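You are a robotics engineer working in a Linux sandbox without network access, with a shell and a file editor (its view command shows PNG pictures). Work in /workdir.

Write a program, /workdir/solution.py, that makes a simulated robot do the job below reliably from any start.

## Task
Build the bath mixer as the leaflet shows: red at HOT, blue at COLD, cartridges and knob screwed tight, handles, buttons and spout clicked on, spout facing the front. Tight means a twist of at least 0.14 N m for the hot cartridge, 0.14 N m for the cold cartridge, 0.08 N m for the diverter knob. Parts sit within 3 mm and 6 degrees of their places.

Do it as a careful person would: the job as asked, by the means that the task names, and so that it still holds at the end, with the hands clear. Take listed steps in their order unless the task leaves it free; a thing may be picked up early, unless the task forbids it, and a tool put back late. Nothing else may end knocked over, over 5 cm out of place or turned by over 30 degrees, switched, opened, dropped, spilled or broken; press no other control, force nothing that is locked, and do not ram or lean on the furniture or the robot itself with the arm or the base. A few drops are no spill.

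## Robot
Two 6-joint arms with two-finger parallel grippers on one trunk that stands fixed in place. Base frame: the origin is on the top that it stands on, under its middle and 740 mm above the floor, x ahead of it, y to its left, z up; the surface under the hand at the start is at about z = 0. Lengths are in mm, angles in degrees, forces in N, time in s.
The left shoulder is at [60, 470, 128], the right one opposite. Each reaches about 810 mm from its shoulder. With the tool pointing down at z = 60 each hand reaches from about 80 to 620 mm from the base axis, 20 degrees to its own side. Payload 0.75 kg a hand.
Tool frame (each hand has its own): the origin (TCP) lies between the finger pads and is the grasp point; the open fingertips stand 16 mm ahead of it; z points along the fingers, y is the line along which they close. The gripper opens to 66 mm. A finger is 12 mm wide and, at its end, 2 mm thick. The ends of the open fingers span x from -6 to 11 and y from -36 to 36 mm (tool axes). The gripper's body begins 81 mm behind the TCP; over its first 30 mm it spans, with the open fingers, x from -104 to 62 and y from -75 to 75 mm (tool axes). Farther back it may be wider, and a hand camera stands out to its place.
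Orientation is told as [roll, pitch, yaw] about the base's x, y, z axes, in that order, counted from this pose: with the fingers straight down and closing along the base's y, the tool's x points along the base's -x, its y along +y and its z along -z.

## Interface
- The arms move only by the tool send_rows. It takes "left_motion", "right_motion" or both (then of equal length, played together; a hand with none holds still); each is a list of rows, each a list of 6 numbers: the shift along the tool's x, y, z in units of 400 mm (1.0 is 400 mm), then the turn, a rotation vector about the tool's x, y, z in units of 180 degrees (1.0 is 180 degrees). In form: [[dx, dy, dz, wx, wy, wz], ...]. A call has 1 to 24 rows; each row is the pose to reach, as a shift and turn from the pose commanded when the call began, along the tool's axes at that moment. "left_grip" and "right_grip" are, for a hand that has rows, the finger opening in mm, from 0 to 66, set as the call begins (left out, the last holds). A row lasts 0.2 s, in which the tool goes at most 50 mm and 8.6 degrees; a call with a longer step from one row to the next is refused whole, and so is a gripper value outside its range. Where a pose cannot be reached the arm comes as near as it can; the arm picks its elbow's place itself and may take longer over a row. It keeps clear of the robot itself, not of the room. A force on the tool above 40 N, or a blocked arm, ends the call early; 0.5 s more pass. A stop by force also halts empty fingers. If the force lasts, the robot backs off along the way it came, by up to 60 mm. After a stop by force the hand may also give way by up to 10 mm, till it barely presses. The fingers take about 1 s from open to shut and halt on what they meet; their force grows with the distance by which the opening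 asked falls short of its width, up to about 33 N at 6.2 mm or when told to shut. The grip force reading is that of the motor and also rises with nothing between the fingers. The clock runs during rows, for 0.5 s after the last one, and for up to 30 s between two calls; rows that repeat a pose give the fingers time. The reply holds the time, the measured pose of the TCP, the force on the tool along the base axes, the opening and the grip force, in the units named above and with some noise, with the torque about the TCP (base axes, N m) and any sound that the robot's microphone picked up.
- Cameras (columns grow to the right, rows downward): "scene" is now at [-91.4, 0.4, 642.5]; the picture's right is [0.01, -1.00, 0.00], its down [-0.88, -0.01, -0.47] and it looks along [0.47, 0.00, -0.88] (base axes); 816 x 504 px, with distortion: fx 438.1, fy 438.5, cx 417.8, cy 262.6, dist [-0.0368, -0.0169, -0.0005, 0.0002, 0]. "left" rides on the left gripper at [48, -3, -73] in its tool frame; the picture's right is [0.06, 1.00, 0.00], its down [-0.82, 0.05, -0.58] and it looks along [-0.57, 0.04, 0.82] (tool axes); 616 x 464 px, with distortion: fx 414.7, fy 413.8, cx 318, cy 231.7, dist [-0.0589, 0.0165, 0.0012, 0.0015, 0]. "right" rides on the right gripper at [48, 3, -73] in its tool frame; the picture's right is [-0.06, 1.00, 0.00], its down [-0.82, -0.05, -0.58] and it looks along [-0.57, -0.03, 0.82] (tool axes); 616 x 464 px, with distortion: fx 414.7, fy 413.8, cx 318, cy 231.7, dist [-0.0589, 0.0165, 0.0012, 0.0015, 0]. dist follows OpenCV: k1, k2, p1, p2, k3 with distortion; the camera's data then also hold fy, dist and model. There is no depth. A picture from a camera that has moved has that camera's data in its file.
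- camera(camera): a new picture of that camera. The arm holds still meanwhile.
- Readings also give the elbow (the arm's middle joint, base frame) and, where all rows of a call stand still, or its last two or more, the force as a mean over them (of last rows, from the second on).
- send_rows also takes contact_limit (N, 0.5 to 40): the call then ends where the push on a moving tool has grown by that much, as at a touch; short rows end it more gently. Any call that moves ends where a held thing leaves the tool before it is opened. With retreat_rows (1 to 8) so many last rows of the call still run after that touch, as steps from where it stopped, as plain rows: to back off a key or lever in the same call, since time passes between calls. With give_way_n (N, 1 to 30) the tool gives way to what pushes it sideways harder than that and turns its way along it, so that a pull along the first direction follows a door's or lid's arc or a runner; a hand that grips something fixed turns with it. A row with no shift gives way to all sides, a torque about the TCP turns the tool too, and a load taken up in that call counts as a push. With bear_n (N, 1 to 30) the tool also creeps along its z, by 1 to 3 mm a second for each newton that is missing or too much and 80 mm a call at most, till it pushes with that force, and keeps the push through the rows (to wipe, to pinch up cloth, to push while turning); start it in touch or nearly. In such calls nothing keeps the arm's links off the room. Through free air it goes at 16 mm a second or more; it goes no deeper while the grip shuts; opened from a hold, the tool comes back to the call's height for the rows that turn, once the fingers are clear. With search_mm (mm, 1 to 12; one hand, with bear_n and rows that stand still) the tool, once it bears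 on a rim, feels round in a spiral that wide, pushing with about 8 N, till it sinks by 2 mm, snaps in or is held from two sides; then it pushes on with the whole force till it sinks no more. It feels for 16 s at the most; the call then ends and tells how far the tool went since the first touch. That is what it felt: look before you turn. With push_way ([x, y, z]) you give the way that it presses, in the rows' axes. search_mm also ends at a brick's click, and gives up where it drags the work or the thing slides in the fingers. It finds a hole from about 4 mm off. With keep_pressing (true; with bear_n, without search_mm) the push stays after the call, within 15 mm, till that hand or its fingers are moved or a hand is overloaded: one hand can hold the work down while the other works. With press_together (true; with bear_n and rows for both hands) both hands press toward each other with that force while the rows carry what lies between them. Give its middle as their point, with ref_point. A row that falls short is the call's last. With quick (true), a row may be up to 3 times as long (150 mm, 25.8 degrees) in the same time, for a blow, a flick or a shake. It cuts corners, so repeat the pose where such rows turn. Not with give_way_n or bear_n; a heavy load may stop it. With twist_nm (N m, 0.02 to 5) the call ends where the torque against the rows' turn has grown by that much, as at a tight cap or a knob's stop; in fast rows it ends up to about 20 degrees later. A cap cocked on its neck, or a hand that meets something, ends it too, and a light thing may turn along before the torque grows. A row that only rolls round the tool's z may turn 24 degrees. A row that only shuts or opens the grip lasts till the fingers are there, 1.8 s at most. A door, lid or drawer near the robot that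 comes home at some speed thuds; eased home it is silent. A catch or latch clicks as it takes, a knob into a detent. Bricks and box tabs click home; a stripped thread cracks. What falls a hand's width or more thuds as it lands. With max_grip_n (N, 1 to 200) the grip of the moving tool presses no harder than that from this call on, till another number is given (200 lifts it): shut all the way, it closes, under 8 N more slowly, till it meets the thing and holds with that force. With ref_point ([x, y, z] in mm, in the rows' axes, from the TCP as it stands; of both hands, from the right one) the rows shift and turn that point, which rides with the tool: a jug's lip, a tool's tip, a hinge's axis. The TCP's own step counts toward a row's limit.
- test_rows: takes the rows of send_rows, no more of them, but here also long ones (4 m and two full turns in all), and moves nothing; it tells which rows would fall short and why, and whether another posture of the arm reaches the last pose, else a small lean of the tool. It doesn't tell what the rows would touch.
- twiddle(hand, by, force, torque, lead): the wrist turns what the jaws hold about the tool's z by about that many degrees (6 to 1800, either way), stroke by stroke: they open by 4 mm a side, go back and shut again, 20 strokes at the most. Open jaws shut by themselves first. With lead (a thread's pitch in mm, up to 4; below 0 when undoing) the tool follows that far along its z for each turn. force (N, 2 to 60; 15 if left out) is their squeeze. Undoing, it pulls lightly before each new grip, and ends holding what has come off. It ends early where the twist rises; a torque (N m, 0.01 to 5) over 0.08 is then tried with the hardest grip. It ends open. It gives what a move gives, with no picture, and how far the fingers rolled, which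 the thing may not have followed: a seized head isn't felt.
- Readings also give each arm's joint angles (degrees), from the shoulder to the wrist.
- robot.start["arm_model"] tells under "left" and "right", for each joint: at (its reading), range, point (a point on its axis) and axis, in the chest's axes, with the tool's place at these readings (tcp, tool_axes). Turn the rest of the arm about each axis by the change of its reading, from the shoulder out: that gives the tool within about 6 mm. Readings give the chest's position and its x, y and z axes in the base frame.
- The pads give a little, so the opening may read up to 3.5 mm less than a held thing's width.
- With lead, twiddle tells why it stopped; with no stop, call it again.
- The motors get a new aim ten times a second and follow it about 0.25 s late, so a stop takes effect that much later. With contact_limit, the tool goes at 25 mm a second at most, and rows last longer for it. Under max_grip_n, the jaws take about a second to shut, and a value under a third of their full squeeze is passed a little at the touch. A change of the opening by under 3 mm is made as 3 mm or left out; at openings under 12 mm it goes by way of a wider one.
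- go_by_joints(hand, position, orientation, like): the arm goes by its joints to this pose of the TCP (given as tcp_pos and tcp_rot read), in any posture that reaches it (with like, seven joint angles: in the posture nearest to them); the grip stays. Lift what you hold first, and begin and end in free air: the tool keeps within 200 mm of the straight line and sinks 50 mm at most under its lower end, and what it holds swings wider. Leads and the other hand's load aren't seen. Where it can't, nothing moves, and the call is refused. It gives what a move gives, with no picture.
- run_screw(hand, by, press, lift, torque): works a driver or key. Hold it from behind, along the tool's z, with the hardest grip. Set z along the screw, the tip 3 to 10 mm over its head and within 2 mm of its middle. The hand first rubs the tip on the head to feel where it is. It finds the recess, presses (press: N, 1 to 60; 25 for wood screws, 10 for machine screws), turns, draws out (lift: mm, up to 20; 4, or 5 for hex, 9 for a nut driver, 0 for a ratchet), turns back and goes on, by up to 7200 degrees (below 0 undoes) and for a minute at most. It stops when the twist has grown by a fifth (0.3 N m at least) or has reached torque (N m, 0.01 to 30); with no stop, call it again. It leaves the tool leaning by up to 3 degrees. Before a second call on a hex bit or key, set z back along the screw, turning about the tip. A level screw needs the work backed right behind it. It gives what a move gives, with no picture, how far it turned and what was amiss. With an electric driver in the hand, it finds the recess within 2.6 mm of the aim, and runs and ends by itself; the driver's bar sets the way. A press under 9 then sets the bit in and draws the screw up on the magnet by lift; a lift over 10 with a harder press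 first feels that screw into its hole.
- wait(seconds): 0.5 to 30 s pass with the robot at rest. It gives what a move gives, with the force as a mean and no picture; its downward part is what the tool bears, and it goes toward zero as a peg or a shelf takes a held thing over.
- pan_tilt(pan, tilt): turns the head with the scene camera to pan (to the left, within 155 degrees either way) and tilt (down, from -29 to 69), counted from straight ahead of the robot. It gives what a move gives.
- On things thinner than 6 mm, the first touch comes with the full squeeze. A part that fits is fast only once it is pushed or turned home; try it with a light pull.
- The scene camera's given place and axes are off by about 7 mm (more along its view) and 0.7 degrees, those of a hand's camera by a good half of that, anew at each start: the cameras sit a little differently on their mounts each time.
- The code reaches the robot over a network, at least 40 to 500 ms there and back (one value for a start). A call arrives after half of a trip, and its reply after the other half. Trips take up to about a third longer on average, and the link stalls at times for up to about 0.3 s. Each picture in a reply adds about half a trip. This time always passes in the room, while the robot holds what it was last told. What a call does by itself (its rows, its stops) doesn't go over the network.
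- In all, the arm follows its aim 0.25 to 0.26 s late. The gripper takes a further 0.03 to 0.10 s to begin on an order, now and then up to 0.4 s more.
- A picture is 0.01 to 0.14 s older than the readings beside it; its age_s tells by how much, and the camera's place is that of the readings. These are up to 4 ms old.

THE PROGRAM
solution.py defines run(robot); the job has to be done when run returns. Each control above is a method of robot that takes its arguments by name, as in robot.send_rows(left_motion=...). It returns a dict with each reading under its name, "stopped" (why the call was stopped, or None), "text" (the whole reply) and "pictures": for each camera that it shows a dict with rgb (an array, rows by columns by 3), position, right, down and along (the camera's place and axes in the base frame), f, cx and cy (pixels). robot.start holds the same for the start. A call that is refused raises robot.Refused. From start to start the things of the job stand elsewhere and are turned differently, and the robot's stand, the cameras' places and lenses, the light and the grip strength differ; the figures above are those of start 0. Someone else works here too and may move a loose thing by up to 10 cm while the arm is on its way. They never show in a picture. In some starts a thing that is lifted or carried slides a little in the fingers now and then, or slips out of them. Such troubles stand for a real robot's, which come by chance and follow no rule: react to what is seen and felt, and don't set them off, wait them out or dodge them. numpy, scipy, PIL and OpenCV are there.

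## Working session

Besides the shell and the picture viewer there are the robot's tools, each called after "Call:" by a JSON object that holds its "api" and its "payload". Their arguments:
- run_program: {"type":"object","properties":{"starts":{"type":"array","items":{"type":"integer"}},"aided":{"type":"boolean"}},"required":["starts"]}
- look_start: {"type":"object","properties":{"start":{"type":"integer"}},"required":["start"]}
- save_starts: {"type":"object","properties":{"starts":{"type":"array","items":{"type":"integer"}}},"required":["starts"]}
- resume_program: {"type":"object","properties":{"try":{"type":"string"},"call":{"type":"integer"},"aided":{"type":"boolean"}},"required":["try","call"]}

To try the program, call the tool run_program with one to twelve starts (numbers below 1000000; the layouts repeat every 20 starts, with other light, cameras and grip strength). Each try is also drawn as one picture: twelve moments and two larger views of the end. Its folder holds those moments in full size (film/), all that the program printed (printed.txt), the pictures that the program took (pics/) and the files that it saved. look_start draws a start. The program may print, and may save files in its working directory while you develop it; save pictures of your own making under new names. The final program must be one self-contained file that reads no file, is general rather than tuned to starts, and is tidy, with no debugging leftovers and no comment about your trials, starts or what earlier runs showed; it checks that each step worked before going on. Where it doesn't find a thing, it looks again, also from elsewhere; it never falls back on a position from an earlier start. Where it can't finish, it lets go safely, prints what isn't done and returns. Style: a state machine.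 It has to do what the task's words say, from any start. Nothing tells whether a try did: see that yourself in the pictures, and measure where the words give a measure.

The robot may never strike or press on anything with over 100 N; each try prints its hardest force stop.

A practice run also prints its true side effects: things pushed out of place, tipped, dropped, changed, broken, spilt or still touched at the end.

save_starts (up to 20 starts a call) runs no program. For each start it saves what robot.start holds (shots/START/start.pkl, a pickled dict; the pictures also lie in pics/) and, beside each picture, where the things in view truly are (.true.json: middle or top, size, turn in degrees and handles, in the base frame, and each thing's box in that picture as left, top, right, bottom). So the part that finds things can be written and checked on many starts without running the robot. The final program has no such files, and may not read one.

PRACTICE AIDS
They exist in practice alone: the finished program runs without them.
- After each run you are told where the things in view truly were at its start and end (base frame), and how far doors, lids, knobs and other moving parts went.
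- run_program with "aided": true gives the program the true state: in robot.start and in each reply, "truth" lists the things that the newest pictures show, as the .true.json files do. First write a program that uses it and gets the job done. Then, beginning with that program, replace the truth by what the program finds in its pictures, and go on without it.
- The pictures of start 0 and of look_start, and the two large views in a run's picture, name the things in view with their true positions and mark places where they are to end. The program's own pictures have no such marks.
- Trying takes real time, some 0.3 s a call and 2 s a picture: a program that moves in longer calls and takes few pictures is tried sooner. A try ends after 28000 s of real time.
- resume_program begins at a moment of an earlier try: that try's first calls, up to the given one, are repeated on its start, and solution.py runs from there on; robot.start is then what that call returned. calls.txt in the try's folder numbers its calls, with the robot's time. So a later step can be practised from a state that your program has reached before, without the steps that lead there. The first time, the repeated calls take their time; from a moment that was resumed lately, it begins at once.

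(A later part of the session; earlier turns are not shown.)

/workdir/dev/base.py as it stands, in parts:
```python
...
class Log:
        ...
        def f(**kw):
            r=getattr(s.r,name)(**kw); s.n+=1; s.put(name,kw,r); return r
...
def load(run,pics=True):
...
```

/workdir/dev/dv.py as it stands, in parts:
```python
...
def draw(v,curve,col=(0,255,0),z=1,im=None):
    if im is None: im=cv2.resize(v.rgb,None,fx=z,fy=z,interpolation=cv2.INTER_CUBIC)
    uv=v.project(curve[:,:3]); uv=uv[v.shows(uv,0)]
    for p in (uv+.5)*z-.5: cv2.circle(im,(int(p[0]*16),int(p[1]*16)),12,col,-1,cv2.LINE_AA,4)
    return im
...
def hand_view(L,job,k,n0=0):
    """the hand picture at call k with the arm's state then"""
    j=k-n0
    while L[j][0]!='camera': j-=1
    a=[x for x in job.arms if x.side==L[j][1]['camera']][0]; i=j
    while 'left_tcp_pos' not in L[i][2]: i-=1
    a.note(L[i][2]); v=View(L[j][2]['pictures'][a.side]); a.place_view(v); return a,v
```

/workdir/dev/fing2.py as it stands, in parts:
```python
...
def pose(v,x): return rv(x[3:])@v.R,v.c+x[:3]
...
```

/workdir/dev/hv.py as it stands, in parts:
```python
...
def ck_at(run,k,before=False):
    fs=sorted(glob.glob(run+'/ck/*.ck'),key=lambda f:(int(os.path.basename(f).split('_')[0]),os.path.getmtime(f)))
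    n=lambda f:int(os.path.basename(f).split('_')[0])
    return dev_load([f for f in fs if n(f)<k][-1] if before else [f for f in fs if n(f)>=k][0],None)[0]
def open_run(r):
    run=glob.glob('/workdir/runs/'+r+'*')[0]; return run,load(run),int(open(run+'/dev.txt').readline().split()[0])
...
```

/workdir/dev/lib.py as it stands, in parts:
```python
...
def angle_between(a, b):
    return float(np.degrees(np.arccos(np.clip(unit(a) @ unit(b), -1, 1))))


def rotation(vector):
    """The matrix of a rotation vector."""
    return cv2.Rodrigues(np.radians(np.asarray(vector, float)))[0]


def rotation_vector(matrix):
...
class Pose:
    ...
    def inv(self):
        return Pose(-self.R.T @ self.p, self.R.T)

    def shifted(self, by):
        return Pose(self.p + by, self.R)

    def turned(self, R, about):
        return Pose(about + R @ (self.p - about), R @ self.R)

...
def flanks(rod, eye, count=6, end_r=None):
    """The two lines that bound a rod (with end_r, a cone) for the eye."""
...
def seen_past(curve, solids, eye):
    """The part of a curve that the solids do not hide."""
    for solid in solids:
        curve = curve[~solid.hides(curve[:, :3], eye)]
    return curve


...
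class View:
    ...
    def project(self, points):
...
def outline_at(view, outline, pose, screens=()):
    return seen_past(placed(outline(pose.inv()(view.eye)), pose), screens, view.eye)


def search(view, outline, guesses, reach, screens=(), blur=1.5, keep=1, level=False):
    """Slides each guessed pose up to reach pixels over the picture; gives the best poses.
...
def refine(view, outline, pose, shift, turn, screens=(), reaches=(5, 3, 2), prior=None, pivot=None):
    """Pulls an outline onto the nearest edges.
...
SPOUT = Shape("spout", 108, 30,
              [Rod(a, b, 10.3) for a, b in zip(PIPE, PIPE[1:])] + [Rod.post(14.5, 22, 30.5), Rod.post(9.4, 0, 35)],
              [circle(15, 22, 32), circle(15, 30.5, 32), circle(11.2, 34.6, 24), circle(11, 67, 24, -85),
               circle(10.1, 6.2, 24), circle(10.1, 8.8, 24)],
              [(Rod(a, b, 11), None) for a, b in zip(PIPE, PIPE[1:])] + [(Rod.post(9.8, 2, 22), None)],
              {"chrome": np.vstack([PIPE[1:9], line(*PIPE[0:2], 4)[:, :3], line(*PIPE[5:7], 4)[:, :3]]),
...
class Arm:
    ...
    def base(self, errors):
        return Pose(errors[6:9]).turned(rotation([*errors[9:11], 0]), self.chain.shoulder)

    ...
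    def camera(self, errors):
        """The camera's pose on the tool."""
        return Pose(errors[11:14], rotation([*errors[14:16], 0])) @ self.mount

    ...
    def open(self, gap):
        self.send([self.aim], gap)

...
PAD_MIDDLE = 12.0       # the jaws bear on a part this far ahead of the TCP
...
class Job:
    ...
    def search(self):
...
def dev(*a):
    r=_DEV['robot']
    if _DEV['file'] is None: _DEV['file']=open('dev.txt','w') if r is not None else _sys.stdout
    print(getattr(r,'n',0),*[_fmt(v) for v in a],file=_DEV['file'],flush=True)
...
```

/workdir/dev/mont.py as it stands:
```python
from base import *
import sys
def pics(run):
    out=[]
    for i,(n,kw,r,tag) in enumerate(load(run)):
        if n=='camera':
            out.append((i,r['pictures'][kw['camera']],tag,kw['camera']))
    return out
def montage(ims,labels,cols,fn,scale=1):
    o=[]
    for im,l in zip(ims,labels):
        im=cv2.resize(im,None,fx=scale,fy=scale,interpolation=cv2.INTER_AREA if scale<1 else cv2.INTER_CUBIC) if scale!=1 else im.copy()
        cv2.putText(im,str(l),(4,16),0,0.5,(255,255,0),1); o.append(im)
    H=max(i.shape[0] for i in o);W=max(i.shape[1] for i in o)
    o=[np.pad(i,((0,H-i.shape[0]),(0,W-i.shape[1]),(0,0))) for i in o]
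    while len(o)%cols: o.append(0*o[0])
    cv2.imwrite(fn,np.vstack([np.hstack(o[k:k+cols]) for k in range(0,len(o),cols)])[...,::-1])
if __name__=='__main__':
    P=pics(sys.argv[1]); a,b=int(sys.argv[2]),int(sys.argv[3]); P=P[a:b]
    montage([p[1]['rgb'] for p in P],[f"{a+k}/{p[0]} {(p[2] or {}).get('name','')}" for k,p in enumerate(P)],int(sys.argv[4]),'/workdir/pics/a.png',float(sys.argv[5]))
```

View /workdir/pics/a.png

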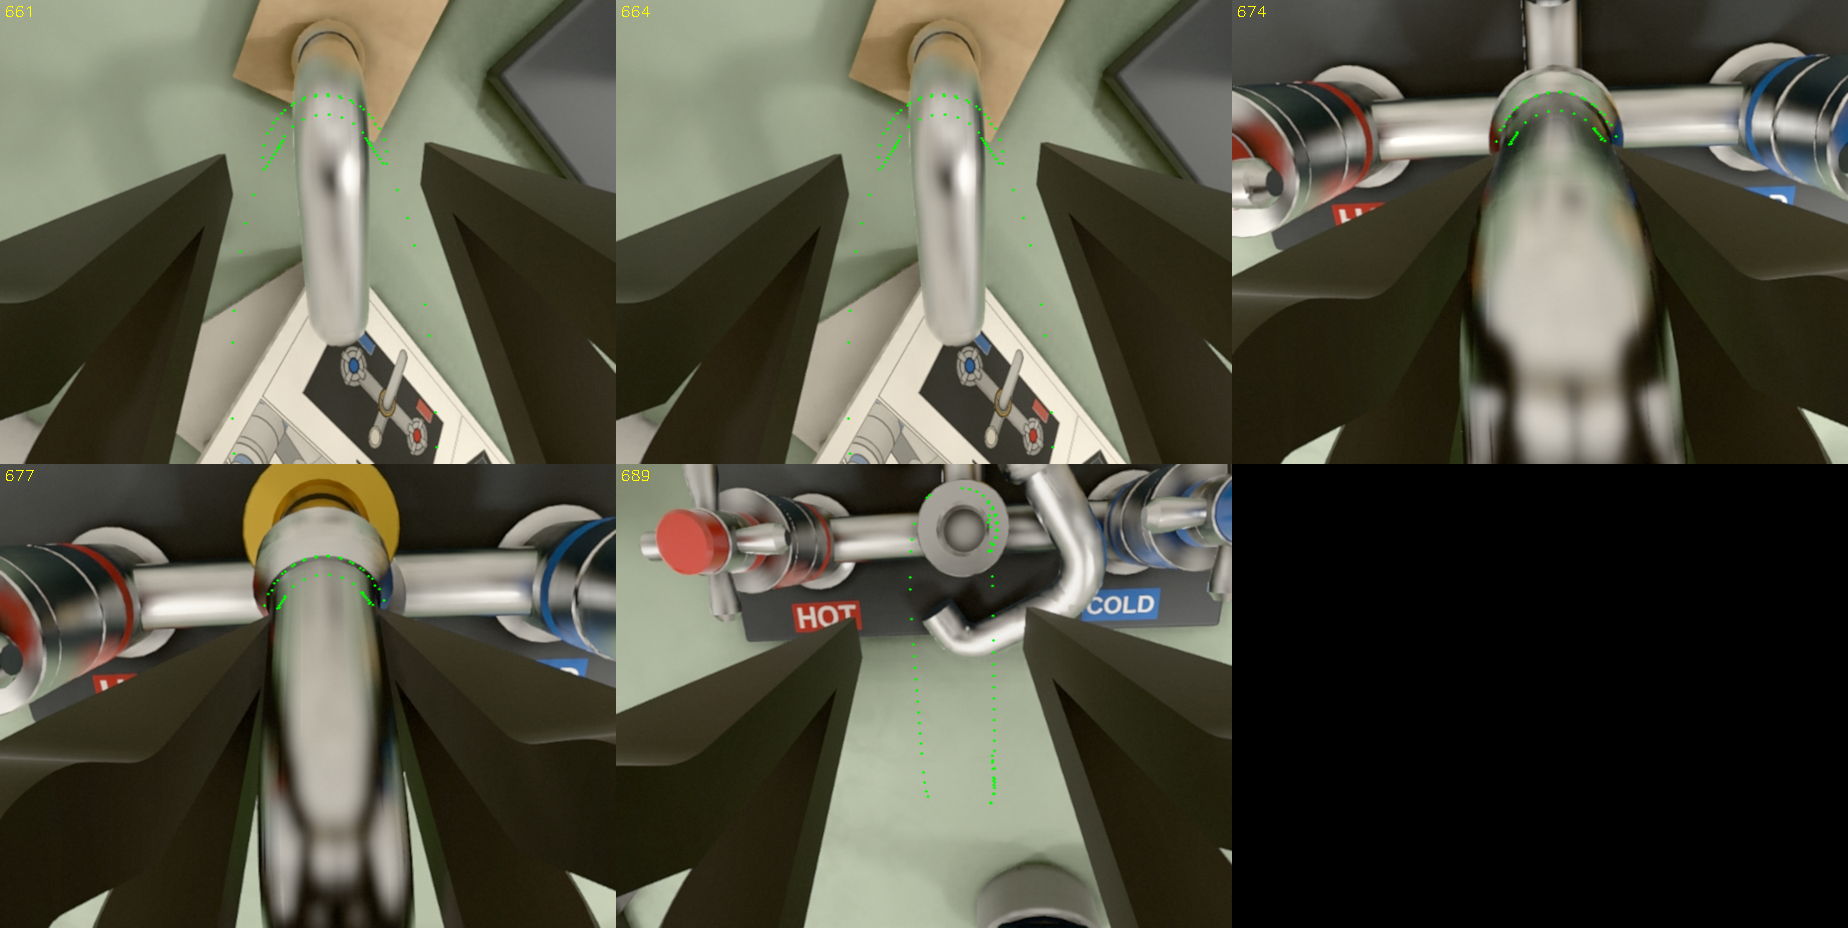

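```bash
cd /workdir/dev; cat dv.py | cut -c1-240; for r in 028_start40 028_start42 028_start43 028_start47 027_start1 027_start5 027_start7; do echo == $r; grep -A60 "GRASP spout" /workdir/runs/$r/dev.txt | grep -E "held|lined|lowered|inserted|press|reply|check|NEST|INSERT" | cut -c1-90 | tail -n 14; done
```

```text
from lib import *
import pickle, json, time
from base import load
from mont import montage
np.set_printoptions(suppress=True,linewidth=200,precision=2)
class Fake:
    def __init__(s,st): s.start=st
def replay(run):
    """yields (index, arm, view, tag, truth) with the arm's state at each hand picture"""
    L=load(run); st=L[0][2]; arms={h:Arm(Fake(st),h) for h in('left','right')}
    for i,(n,kw,r,tag) in enumerate(L):
        if 'left_tcp_pos' in r:
            for a in arms.values(): a.note(r)
        if n=='camera' and kw['camera']!='scene':
            a=arms[kw['camera']]; v=View(r['pictures'][a.side]); a.place_view(v)
            yield i,a,v,tag or {},r.get('truth')
def draw(v,curve,col=(0,255,0),z=1,im=None):
    if im is None: im=cv2.resize(v.rgb,None,fx=z,fy=z,interpolation=cv2.INTER_CUBIC)
    uv=v.project(curve[:,:3]); uv=uv[v.shows(uv,0)]
    for p in (uv+.5)*z-.5: cv2.circle(im,(int(p[0]*16),int(p[1]*16)),12,col,-1,cv2.LINE_AA,4)
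    return im
def truth_of(i):
    return json.load(open(f'/workdir/shots/{i}/pics/000_scene.true.json'))
def run_truth(run):
    out={}
    for n,kw,r,tag in load(run,False):
        for t in r.get('truth') or []:
            if not any(o['name']==t['name'] and norm(np.subtract(o['centre'],t['centre']))<15 for o in out.values()): out[len(out)]=t
    return list(out.values())
def true_body(run):
    p=find_body(View([r for n,kw,r,t in load(run) if 'scene' in (r.get('pictures') or {})][-1 if 0 else 0]['pictures']['scene'])).pose.p
    return Pose([round((p[0]-20)/50)*50+20,round(p[1]/50)*50,0])
def things(i):
    return json.load(open(f'/workdir/shots/{i}/pics/000_scene.true.json'))['things']
def scene(i):
    return View(pickle.load(open(f'/workdir/shots/{i}/start.pkl','rb'))['pictures']['scene'])
def ortho(v,origin,ex,ey,x0,x1,y0,y1,s=9,gamma=.8):
    xs=np.arange(x0*s,x1*s)/s; ys=np.arange(y1*s,y0*s,-1)/s
    P=origin+xs[None,:,None]*ex+ys[:,None,None]*ey
    im=cv2.remap(((v.rgb/255.)**gamma*255).astype(np.uint8),v.project(P).astype(np.float32),None,cv2.INTER_CUBIC)
    step=5 if s>5 else 10
    for x in range(x0,x1):
        for y in range(y0,y1):
            if x%step==0 and y%step==0: cv2.drawMarker(im,(int((x-x0)*s),int((y1-y)*s)),(0,0,255) if x%(2*step) or y%(2*step) else (255,0,255),cv2.MARKER_CROSS,5)
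            if x==x0 and y%(2*step)==0: cv2.putText(im,str(y),(0,int((y1-y)*s)+4),0,.4,(0,0,0))
            if y==y0 and x%(2*step)==0: cv2.putText(im,str(x),(int((x-x0)*s)-6,im.shape[0]-2),0,.4,(0,0,0))
    return im
def hand_view(L,job,k,n0=0):
    """the hand picture at call k with the arm's state then"""
    j=k-n0
    while L[j][0]!='camera': j-=1
    a=[x for x in job.arms if x.side==L[j][1]['camera']][0]; i=j
    while 'left_tcp_pos' not in L[i][2]: i-=1
    a.note(L[i][2]); v=View(L[j][2]['pictures'][a.side]); a.place_view(v); return a,v
== 028_start40
658 held [0.9 0.1 -0.2] [0.0 -0.2 0.5] 0.42 0.38 0.06 0.00 21.1
661 -- INSERT spout t 1303.1
662 held [-0.1 0.2 -0.1] [-0.1 -0.2 0.2] 0.40 0.42 0.13 0.00 21.1
664 lined up [0.8 1.2 2.9]
665 lowered [-0.3 -0.6 12.2] 0 1.60
666 lowered [0.4 0.7 6.4] 5.3 1.60
667 lowered [0.4 -0.3 0.4] 5.0 2.30
668 held [-0.8 -0.3 0.9] [0.2 -0.7 0.1] 0.34 0.35 0.14 0.00 21.1
668 inserted [0.1 -0.7 0.5] 
669 press [-0.2 -0.2 -1.1] [5.0 5.3 11.6] 21.1 
670 press [-0.3 -0.2 -1.3] [1.2 0.9 18.2] 21.1 
671 press [-0.2 -0.5 -2.4] [-1.3 -2.1 22.5] 21.1 heard: snap
675 check [0.1 -0.1 -1.0] -0.20 0.76 0.37 0.00 True
== 028_start42
700 held [1.7 -0.1 0.4] [-0.1 -0.3 -0.1] 0.31 0.13 0.03 0.00 21.1
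703 -- INSERT spout t 1096.0
704 held [1.5 -0.3 0.7] [-0.1 -0.5 -0.2] 0.32 0.13 0.09 0.00 21.1
706 lined up [0.8 0.7 -2.5]
707 lowered [0.6 0.1 4.6] 0 0.90
708 lowered [-1.2 0.0 -2.2] 0 0.70
709 held [1.1 -0.2 -0.9] [0.0 0.1 0.2] 0.37 0.17 0.13 0.00 21.1
709 inserted [-1.7 -0.2 -2.3] 
710 press [-2.2 -0.2 -4.6] [9.0 14.7 5.1] 21.1 
711 press [-2.3 -0.3 -4.8] [7.8 10.3 8.5] 21.1 
712 press [-2.4 -0.5 -5.0] [5.3 7.2 12.4] 21.1 
713 press [-2.3 -0.5 -5.3] [1.9 2.6 16.6] 21.1 
714 press [-2.5 -0.7 -6.3] [-0.8 -0.9 21.1] 21.4 heard: snap
718 check [-0.2 -0.1 -0.3] 0.07 0.81 0.38 0.00 True
== 028_start43
665 held [1.0 0.2 0.9] [-0.2 0.3 0.2] 0.39 0.30 0.17 0.00 21.1
666 lined up [0.9 1.5 -0.2]
667 lowered [0.6 -0.7 9.3] 0 1.30
668 lowered [-0.6 -0.7 -0.8] 0.69 0.30
669 held [1.1 0.0 1.0] [-0.1 0.3 0.2] 0.40 0.29 0.17 0.00 21.1
669 inserted [0.1 -0.3 -1.6] 
670 press [-0.2 0.0 -1.6] [9.0 20.0 2.5] 21.1 
671 press [-0.1 0.2 -1.7] [6.7 16.5 7.2] 21.1 
672 press [-0.1 0.1 -1.7] [4.7 9.8 11.9] 21.1 
673 press [-0.1 0.1 -2.0] [3.1 7.1 15.2] 21.1 
674 press [0.0 -0.0 -1.8] [0.1 -0.3 16.9] 21.1 
675 press [0.2 -0.0 -2.0] [-1.9 -1.7 22.7] 21.1 
676 press [-0.4 -0.6 -3.4] [-3.6 -4.7 26.0] 21.4 heard: snap
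680 check [-0.0 -0.2 -0.8] 0.17 0.78 0.39 0.00 True
== 028_start47
749 held [0.2 0.2 0.9] [-0.0 0.5 -0.1] 0.40 0.28 0.06 0.00 21.3
752 -- INSERT spout t 1392.9
753 held [-0.1 -0.1 0.3] [0.1 0.2 -0.3] 0.42 0.40 0.16 0.00 21.3
755 lined up [-0.1 -0.3 6.2]
756 lowered [0.2 0.2 18.2] 2.51 2.40
757 lowered [-0.5 0.1 9.5] 2.30 2.90
758 lowered [-0.4 0.6 1.0] 2.49 3.0
759 lowered [0.3 -0.1 -2.7] 1.32 3.5
760 held [-1.8 -0.8 -1.6] [0.2 0.2 -0.1] 0.28 0.25 0.14 0.00 21.3
760 inserted [0.3 0.0 -2.5] 
761 press [1.0 0.3 -2.9] [3.4 3.8 13.1] 21.3 
762 press [1.1 0.3 -3.0] [1.6 0.9 17.3] 21.3 
763 press [1.2 0.2 -4.6] [-1.3 -3.4 22.0] 21.3 heard: snap
767 check [0.2 -0.3 -0.9] 0.34 0.78 0.38 0.00 True
== 027_start1
67 -- INSERT spout t 168.2
68 held [-1.0 0.2 -0.4] [-0.1 0.1 -0.0] 0.34 0.29 0.08 0.00 21.2
70 lined up [0.8 -1.0 -3.8]
71 lowered [0.4 -0.1 3.1] 0 0.30
72 lowered [0.7 -0.1 -1.7] 0 -0.40
73 held [-1.3 0.0 0.3] [0.1 -0.0 -0.2] 0.51 0.29 0.15 0.00 21.2
73 inserted [-0.3 -0.3 -1.4] 
74 press [1.2 -0.1 -1.6] [8.6 13.3 4.8] 21.2 
75 press [1.0 0.1 -2.0] [6.3 8.5 8.1] 21.2 
76 press [1.2 0.1 -2.1] [4.5 6.0 12.7] 21.2 
77 press [1.1 -0.0 -2.7] [3.3 3.7 15.6] 21.2 
78 press [1.6 0.1 -3.1] [0.6 0.6 20.8] 21.2 
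79 press [1.9 -0.5 -5.7] [0.4 -0.9 24.3] 21.2 heard: snap
83 check [0.1 0.0 0.9] 0.49 0.74 0.34 0.00 True
== 027_start5
68 -- INSERT spout t 160.5
69 held [-0.4 -0.6 -0.0] [0.0 -0.8 -0.0] 0.43 0.43 0.14 0.00 21.3
71 lined up [1.4 -0.7 -9.7]
72 lowered [-0.1 -0.3 0.2] 0.43 1.60
73 held [-0.0 -0.1 0.2] [0.1 -0.1 0.1] 0.33 0.33 0.10 0.00 21.3
73 inserted [-0.9 -1.4 0.3] 
74 press [-0.2 -0.6 -0.6] [9.9 27.0 4.1] 21.3 
75 press [-0.4 -0.4 -0.9] [9.5 23.4 5.6] 21.3 
76 press [-0.6 -0.7 -0.9] [6.6 18.3 9.5] 21.3 
77 press [-0.7 -0.3 -1.4] [5.2 15.1 12.0] 21.3 
78 press [-0.4 -0.2 -1.6] [3.7 10.0 14.1] 21.3 
79 press [0.1 -0.1 -1.7] [2.7 7.5 18.2] 21.3 
80 press [-0.1 -0.9 -2.8] [-0.3 5.2 20.4] 21.3 heard: snap
84 check [0.2 0.1 0.1] 1.13 0.80 0.40 0.00 True
== 027_start7
48 lowered [-0.1 0.2 -1.7] 1.61 2.10
68 held [-0.2 -0.1 0.1] [-0.1 0.0 -0.2] 0.35 0.36 0.04 0.00 21.1
71 -- INSERT spout t 139.1
72 held [-1.0 -0.5 -0.8] [0.2 0.1 0.0] 0.40 0.24 0.10 0.00 21.1
75 lined up [0.5 0.1 5.3]
76 lowered [-0.6 0.1 15.8] 1.01 3.0
77 lowered [-0.7 -0.1 6.0] 1.20 2.80
78 lowered [0.4 -0.4 -1.7] 1.01 2.30
79 held [-0.9 0.0 -0.4] [0.0 -1.2 -0.2] 0.38 0.29 0.10 0.00 21.1
79 inserted [0.2 -0.2 -1.7] 
80 press [0.9 0.8 -2.1] [3.0 3.0 13.4] 21.1 
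81 press [0.8 0.8 -2.3] [0.3 0.5 18.8] 21.1 
82 press [0.5 -0.0 -3.2] [-3.1 -3.6 24.0] 21.2 heard: snap
86 check [-0.1 -0.2 -0.6] 0.56 0.67 0.28 0.00 True
```

```bash
cd /workdir/dev; cat > sp1.py <<'E'
from hv import *
import re
V=[]
for r in '028_start45 028_start40 028_start42 028_start43 028_start47 027_start1 027_start5 027_start7'.split():
    run,L,n0=open_run(r); on=False
    for l in open(run+'/dev.txt'):
        w=l.split()
        if w[1]=='--': on='spout' in l and w[2] in('GRASP','INSERT','NEST')
        if on and w[1]=='held':
            k=int(w[0]); job=ck_at(run,k,True)
            if job.held is None: job=ck_at(run,k)
            a,v=hand_view(L,job,k,n0); v.pose=a.camera(a.errors)
            V.append((r[2:3]+r[9:]+':%d'%k,v,job.held,job.plan.grip.inv(),a.gap))
pickle.dump(V,open('sp1.pkl','wb')); print([(v[0],round(angle_between(v[3].R[:,2],-Z))) for v in V])
E
python3 sp1.py; cat > sp2.py <<'E'
from dv import *
import sys
V={v[0]:v for v in pickle.load(open('sp1.pkl','rb'))}
ims=[]
for n in sys.argv[1:]:
    _,v,held,grip,gap=V[n]; v.clear[:]=True; v.rgb=((v.rgb/255.)**.6*255).astype(np.uint8)
    ims.append(draw(v,outline_at(v,SPOUT.outline,held),z=1.4)[:,180:700])
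montage(ims,sys.argv[1:],4,'/workdir/pics/a.png',1)
E
python3 sp2.py 845:666 845:670 845:677 840:658 840:662 842:704 847:753 77:72
```

```text
[('845:635', 45), ('845:641', 45), ('845:666', 14), ('845:670', 14), ('845:674', 14), ('845:677', 14), ('840:658', 0), ('840:662', 0), ('840:668', 0), ('842:700', 0), ('842:704', 0), ('842:709', 0), ('843:661', 2), ('843:665', 2), ('843:669', 2), ('847:719', 45), ('847:725', 45), ('847:749', 0), ('847:753', 0), ('847:760', 0), ('71:34', 45), ('71:39', 45), ('71:64', 0), ('71:68', 1), ('71:73', 1), ('75:33', 45), ('75:39', 45), ('75:65', 14), ('75:69', 14), ('75:73', 14), ('77:34', 45), ('77:40', 45), ('77:68', 0), ('77:72', 0), ('77:79', 0)]
```

View /workdir/pics/a.png

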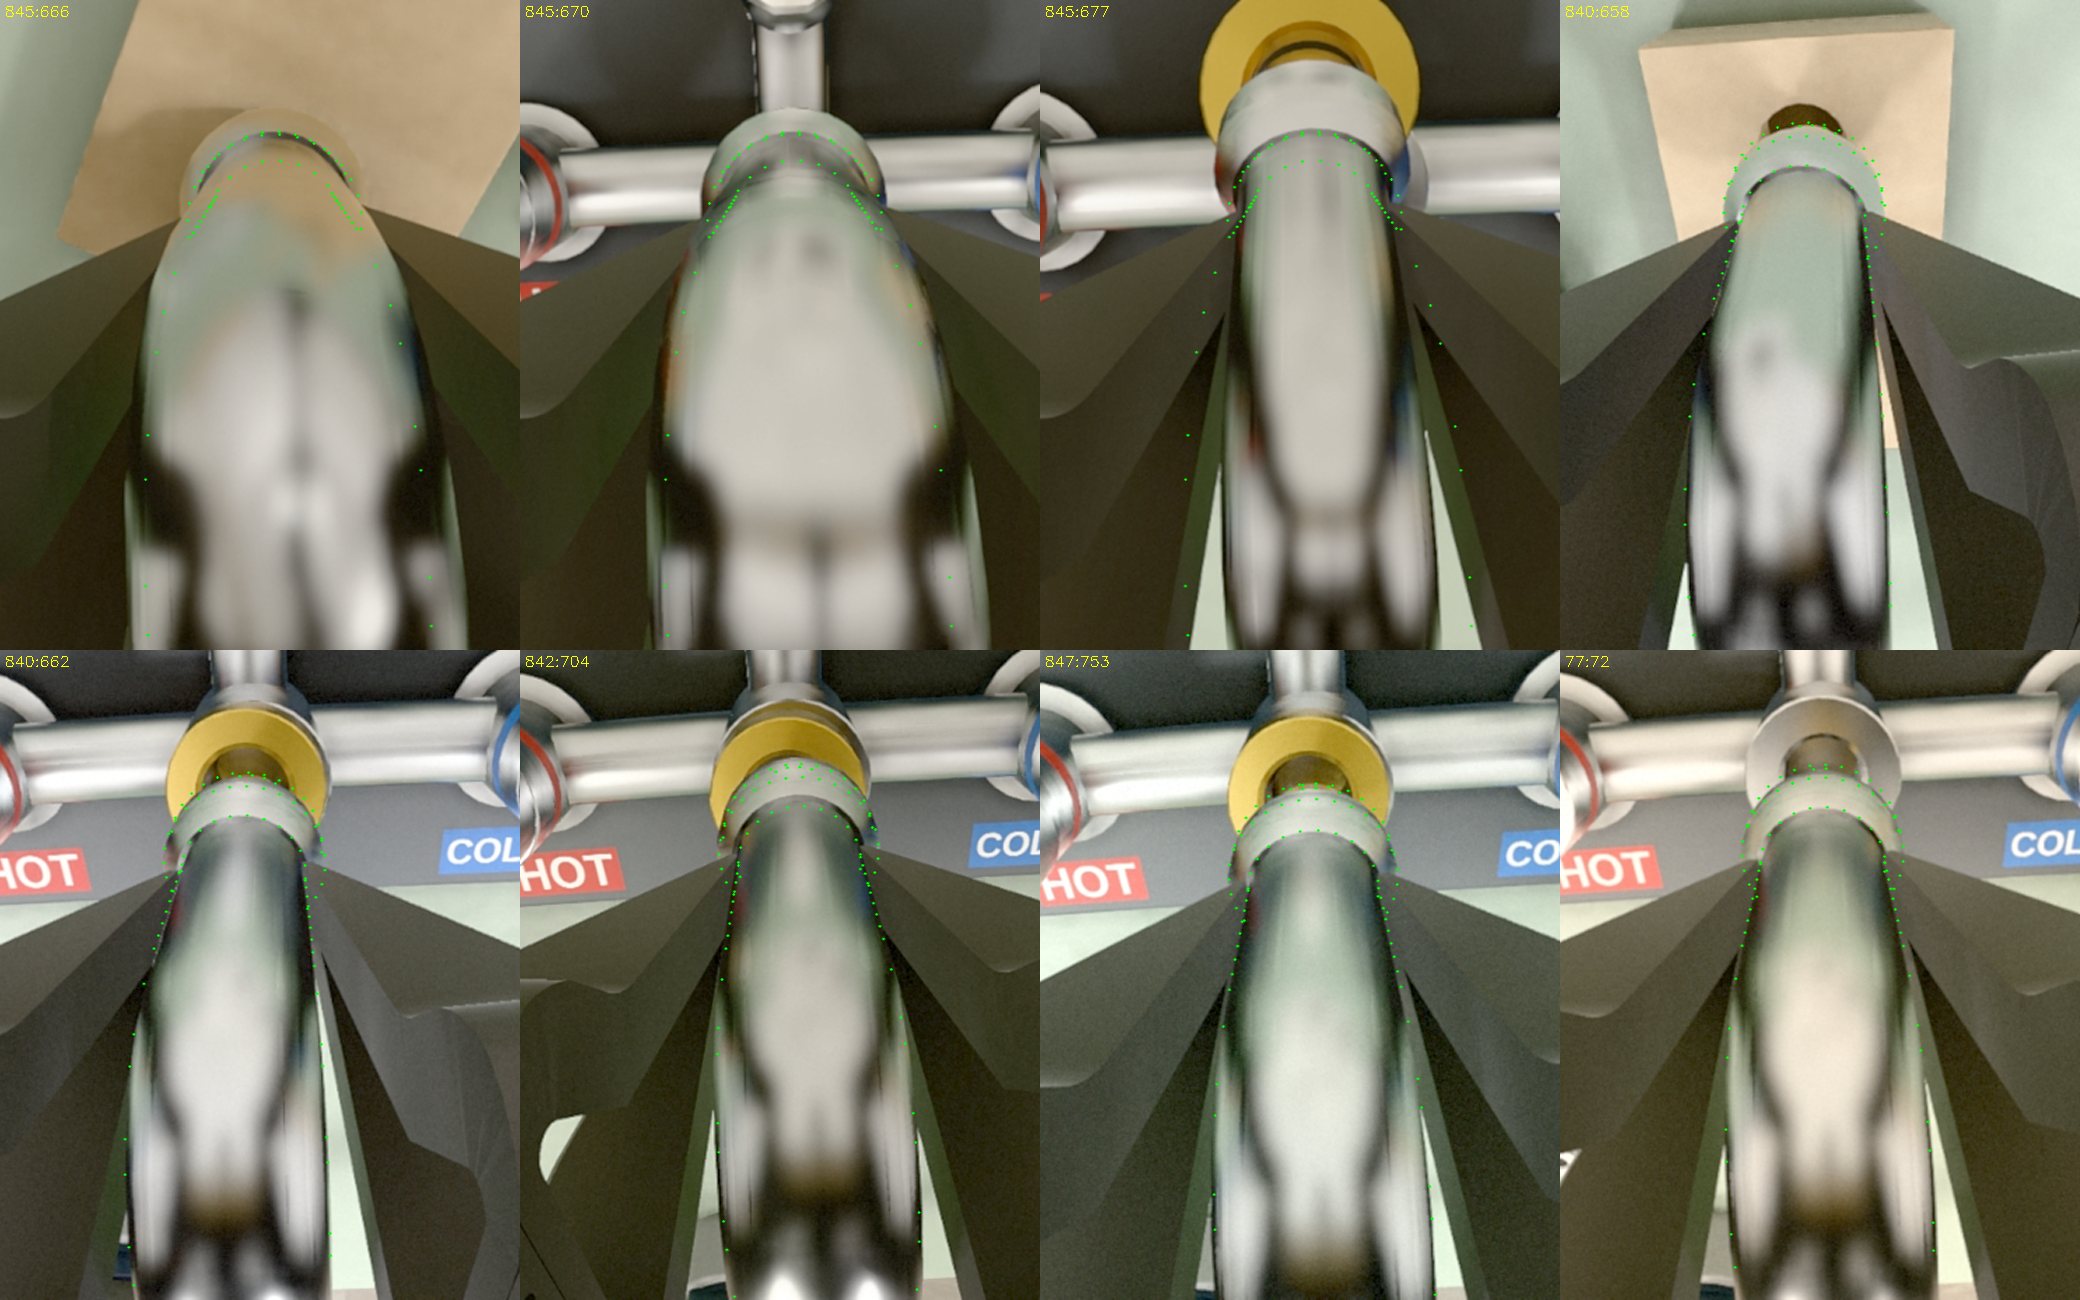

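```bash
cd /workdir/dev; cat > sp3.py <<'E'
from dv import *
import sys,lib
V=pickle.load(open('sp1.pkl','rb'))
def outline(eye):
    curves=SPOUT.edges+[flanks(rod,eye,max(4,int(rod.length/3)),end_r) for rod,end_r in SPOUT.rounds]
    return seen_past(np.vstack(curves),SPOUT.solids,eye)
ims=[];names=[]
for n,v,held,grip,gap in V:
    if angle_between(grip.R[:,2],-Z)>30 and not (len(sys.argv)>1): continue
    v.clear[int(v.project(np.zeros(3))[1]):]=True
    t=time.time(); base=grip
    gs=[base.turned(rotation(p*Y),PAD_MIDDLE*Z).shifted([x,0,z]) for p in range(-24,25,3) for z in(-8,-4,0,4,8) for x in(-2.5,0,2.5)]
    fits=[refine(v,outline,g,(3,1,4),(1,3,3),(),(6,4,3,2)) for g in search(v,outline,gs,5,(),2.0,8)]
    fits.sort(key=lambda f:-f.support)
    def d(f): return '%s %s %.2f'%(np.round(f.pose(44*Z)-base(44*Z),1),np.round(rotation_vector(f.pose.R@base.R.T),1),f.support)
    print(n,d(fits[0]),fits[0].count,'|',d(fits[1]),'| foot vs used',np.round(fits[0].pose.p-held.p,1),'%.1fs'%(time.time()-t))
    if n in sys.argv[1:]:
        v.rgb=((v.rgb/255.)**.6*255).astype(np.uint8); ims.append(draw(v,outline_at(v,outline,fits[0].pose),z=1.4)[:,180:700]); names.append(n)
if ims: montage(ims,names,4,'/workdir/pics/a.png',1)
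E
python3 sp3.py 845:666 845:670 845:677 842:704 75:69 845:635 847:719 71:39
```

```text
845:635 [-1.9  0.  -1.8] [0.  5.8 0.8] 0.58 66 | [-2.9  0.4  6.6] [ 0.7 15.1 -0.5] 0.56 | foot vs used [ 1.3 -0.4  2. ] 0.7s
845:641 [-0.4 -0.1 -0.4] [-0.2 -0.5 -0.4] 0.65 51 | [-2.3  0.  -1.4] [0.  5.1 0.7] 0.53 | foot vs used [-0.8  0.2  0.2] 0.7s
845:666 [4.5 0.1 0.9] [-0.1  1.8  1. ] 0.51 81 | [2.5 0.1 9.3] [0.  1.5 0.5] 0.50 | foot vs used [ 5.2 -0.   0.1] 0.7s
845:670 [ 3.8 -0.   7.7] [-0.3 -1.9  1.2] 0.51 78 | [ 3.6 -0.2  3.3] [-0.1  2.9 -0.8] 0.47 | foot vs used [ 1.8 -0.1  6.2] 0.7s
845:674 [2.6 0.5 7. ] [-0.4  9.8  0. ] 0.51 79 | [ 3.2 -0.3  3.4] [ 0.1 11.5  2.2] 0.44 | foot vs used [9.4 0.8 7. ] 0.7s
845:677 [-2.5  0.1  5.4] [-0.1 14.3 -0.7] 0.46 68 | [-2.7  0.7  9.9] [-0.4  7.5  2. ] 0.44 | foot vs used [7.8 0.2 5.6] 0.7s
840:658 [-0.8 -0.   0. ] [0.2 2.  1.1] 0.68 80 | [ 0.4 -0.1  0.7] [ 0.1 -0.2  0.9] 0.51 | foot vs used [ 0.5 -0.3 -0.3] 0.8s
840:662 [-0.3 -0.2  3.9] [ 0.3 -2.5  0.5] 0.53 75 | [3.  1.1 6.6] [-1.4 17.1 -1.7] 0.50 | foot vs used [-2.5 -0.6  3.6] 0.8s
840:668 [2.9 1.  9. ] [-1.1 12.1 -1.4] 0.53 137 | [2.6 0.5 8.5] [-0.6 14.2 -1.6] 0.49 | foot vs used [11.9  1.6  7.8] 0.8s
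842:700 [ 4.3 -0.   3. ] [  0.2 -10.3   0.1] 0.49 89 | [ 3.2 -0.   8.2] [  0.1 -10.3  -0.4] 0.49 | foot vs used [-4.2 -0.2  4.6] 0.7s
842:704 [2.7 0.  9.4] [  0.1 -11.6  -0.5] 0.55 98 | [ 2.2 -0.   0.5] [ 0.4 -2.6  1.5] 0.53 | foot vs used [-6.8 -0.1 10.8] 0.7s
842:709 [ 3.6 -0.   5.2] [  0.1 -12.2  -0.6] 0.57 94 | [ 2.7 -0.4  3.8] [ 0.5 -6.8  0.5] 0.57 | foot vs used [-6.4  0.   6.5] 0.7s
843:661 [0.3 0.2 2.7] [ 0.2 -2.9  1.1] 0.57 68 | [0.3 0.1 3. ] [ 0.4 -3.2  1.2] 0.52 | foot vs used [-2.1  0.1  2.1] 0.8s
843:665 [-0.1  0.4  4.4] [-0.  -4.9  1.1] 0.60 68 | [0.5 0.2 2.3] [ 0.2 -1.9  0.9] 0.59 | foot vs used [-4.1  0.5  3.6] 0.8s
843:669 [0.1 0.4 3.7] [-0.1 -3.7  1. ] 0.54 71 | [0.4 0.2 2.5] [ 0.2 -2.1  1. ] 0.52 | foot vs used [-3.   0.5  3. ] 0.8s
847:719 [ 0.9  0.1 -3.2] [0.4 6.3 1.2] 0.63 68 | [-1.7  0.  -0. ] [0.4 6.2 0.4] 0.63 | foot vs used [ 4.  -0.8 -0.6] 0.7s
847:725 [ 1.3  0.1 -4.2] [ 0.   8.3 -0.4] 0.60 65 | [-1.5  0.1 -0.6] [-0.2  8.1  0.3] 0.57 | foot vs used [ 5.6  0.3 -0.6] 0.7s
847:749 [-1.1 -0.1  1. ] [-0.2  0.7 -0.1] 0.56 73 | [-1.1  0.1 -2.5] [-0.2  2.4 -0.5] 0.55 | foot vs used [-0.3 -0.2  1.1] 0.8s
847:753 [-1.7 -0.3  2.9] [ 0.  -1.  -0.8] 0.60 68 | [-2.2  0.2 -0.2] [0.1 3.1 1.3] 0.58 | foot vs used [-2.1 -0.5  3. ] 0.8s
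847:760 [-1.9 -0.4  3.3] [ 0.1 -1.3 -0.7] 0.59 69 | [-1.8 -0.5  6.6] [ 0.3 -3.5  0.9] 0.58 | foot vs used [-2.6 -0.7  3.4] 0.7s
71:34 [-2.3  0.5 -0.5] [-0.5 11.5  1.7] 0.55 62 | [ 1.   0.6 -5.4] [-0.2 11.8  1.9] 0.48 | foot vs used [3.5 0.  5.3] 0.7s
71:39 [-3.  -0.7  6.6] [ 0.7 -2.2 -0.2] 0.58 65 | [-0.  -0.6  1.6] [-0.2 -0.5 -0.1] 0.58 | foot vs used [-5.2 -0.9  5.6] 0.7s
71:64 [ 0.9  0.1 -3. ] [0.2 4.  0.1] 0.68 80 | [1.8 0.7 8.2] [ -1.  -14.8  -0.9] 0.53 | foot vs used [ 0.   0.1 -1.4] 0.8s
71:68 [-2.3 -0.1  4.5] [ 0.2 -3.5 -0.8] 0.58 76 | [-2.4  0.7 12. ] [ -0.4 -15.9  -0.2] 0.53 | foot vs used [-5.  -0.3  4.4] 0.8s
71:73 [-2.   0.1 -1.5] [ 0.   2.4 -0.2] 0.66 77 | [-2.7  0.2 -0.9] [ 0.3  4.6 -0. ] 0.59 | foot vs used [-0.2  0.1 -1.6] 0.8s
75:33 [ 3.1 -0.  -7.9] [ 0.7  6.1 -1.2] 0.60 57 | [-2.7  0.  -0.9] [0.2 5.5 0.6] 0.55 | foot vs used [ 6.4  0.2 -4.8] 0.7s
75:39 [-1.8 -0.4  1.1] [-0.2 -0.2  0.1] 0.62 60 | [-3.9 -0.7  3.6] [-0.2 -0.6 -0.5] 0.52 | foot vs used [-2.  -0.3  1. ] 0.7s
75:65 [-0.5 -0.   4.8] [ 0.1 -4.6 -1. ] 0.70 69 | [-1.2  0.2  7. ] [-0.1 -5.4  0.5] 0.68 | foot vs used [-2.8 -0.2  2.4] 0.7s
75:69 [-1.5  0.3  7.6] [-0.3 -7.2  0.3] 0.69 77 | [2.5 0.6 9.7] [-0.3 -3.5 -1.8] 0.67 | foot vs used [-5.7  0.2  4.5] 0.7s
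75:73 [-0.3  0.   4.5] [ 0.1 -5.   0.1] 0.49 73 | [-1.5 -0.1  7.9] [ 0.2 -5.2  1. ] 0.44 | foot vs used [-2.9 -0.3  2. ] 0.7s
77:34 [-2.   0.3 -1.2] [-0.   8.3  1.4] 0.54 63 | [-0.9  0.1 -1.8] [0.1 6.9 1. ] 0.53 | foot vs used [ 2.4 -0.4  3.1] 0.8s
77:40 [-1.9  0.6  3.6] [-0.  15.2  0.9] 0.57 37 | [ 0.7 -0.2 -0.2] [ 0.3  0.8 -0.8] 0.50 | foot vs used [ 6.9  0.2 10.7] 0.8s
77:68 [-1.4  0.  -0.4] [ 0.2  1.7 -0.1] 0.57 75 | [-2.1  0.2 10.2] [  0.  -18.6  -0.3] 0.52 | foot vs used [ 0.3 -0.2 -1.1] 0.8s
77:72 [-0.2  0.3  8.5] [ -0.2 -17.3  -0.7] 0.60 82 | [-2.1 -0.1  6.7] [ 0.3 -4.3  1. ] 0.60 | foot vs used [-12.9   0.6   5.8] 0.8s
77:79 [-0.6 -0.1  2. ] [-0.  -2.2 -0.5] 0.61 70 | [-0.6  0.3  9.4] [ -0.4 -17.8  -0.9] 0.60 | foot vs used [-1.9 -0.1  1.3] 0.8s
```

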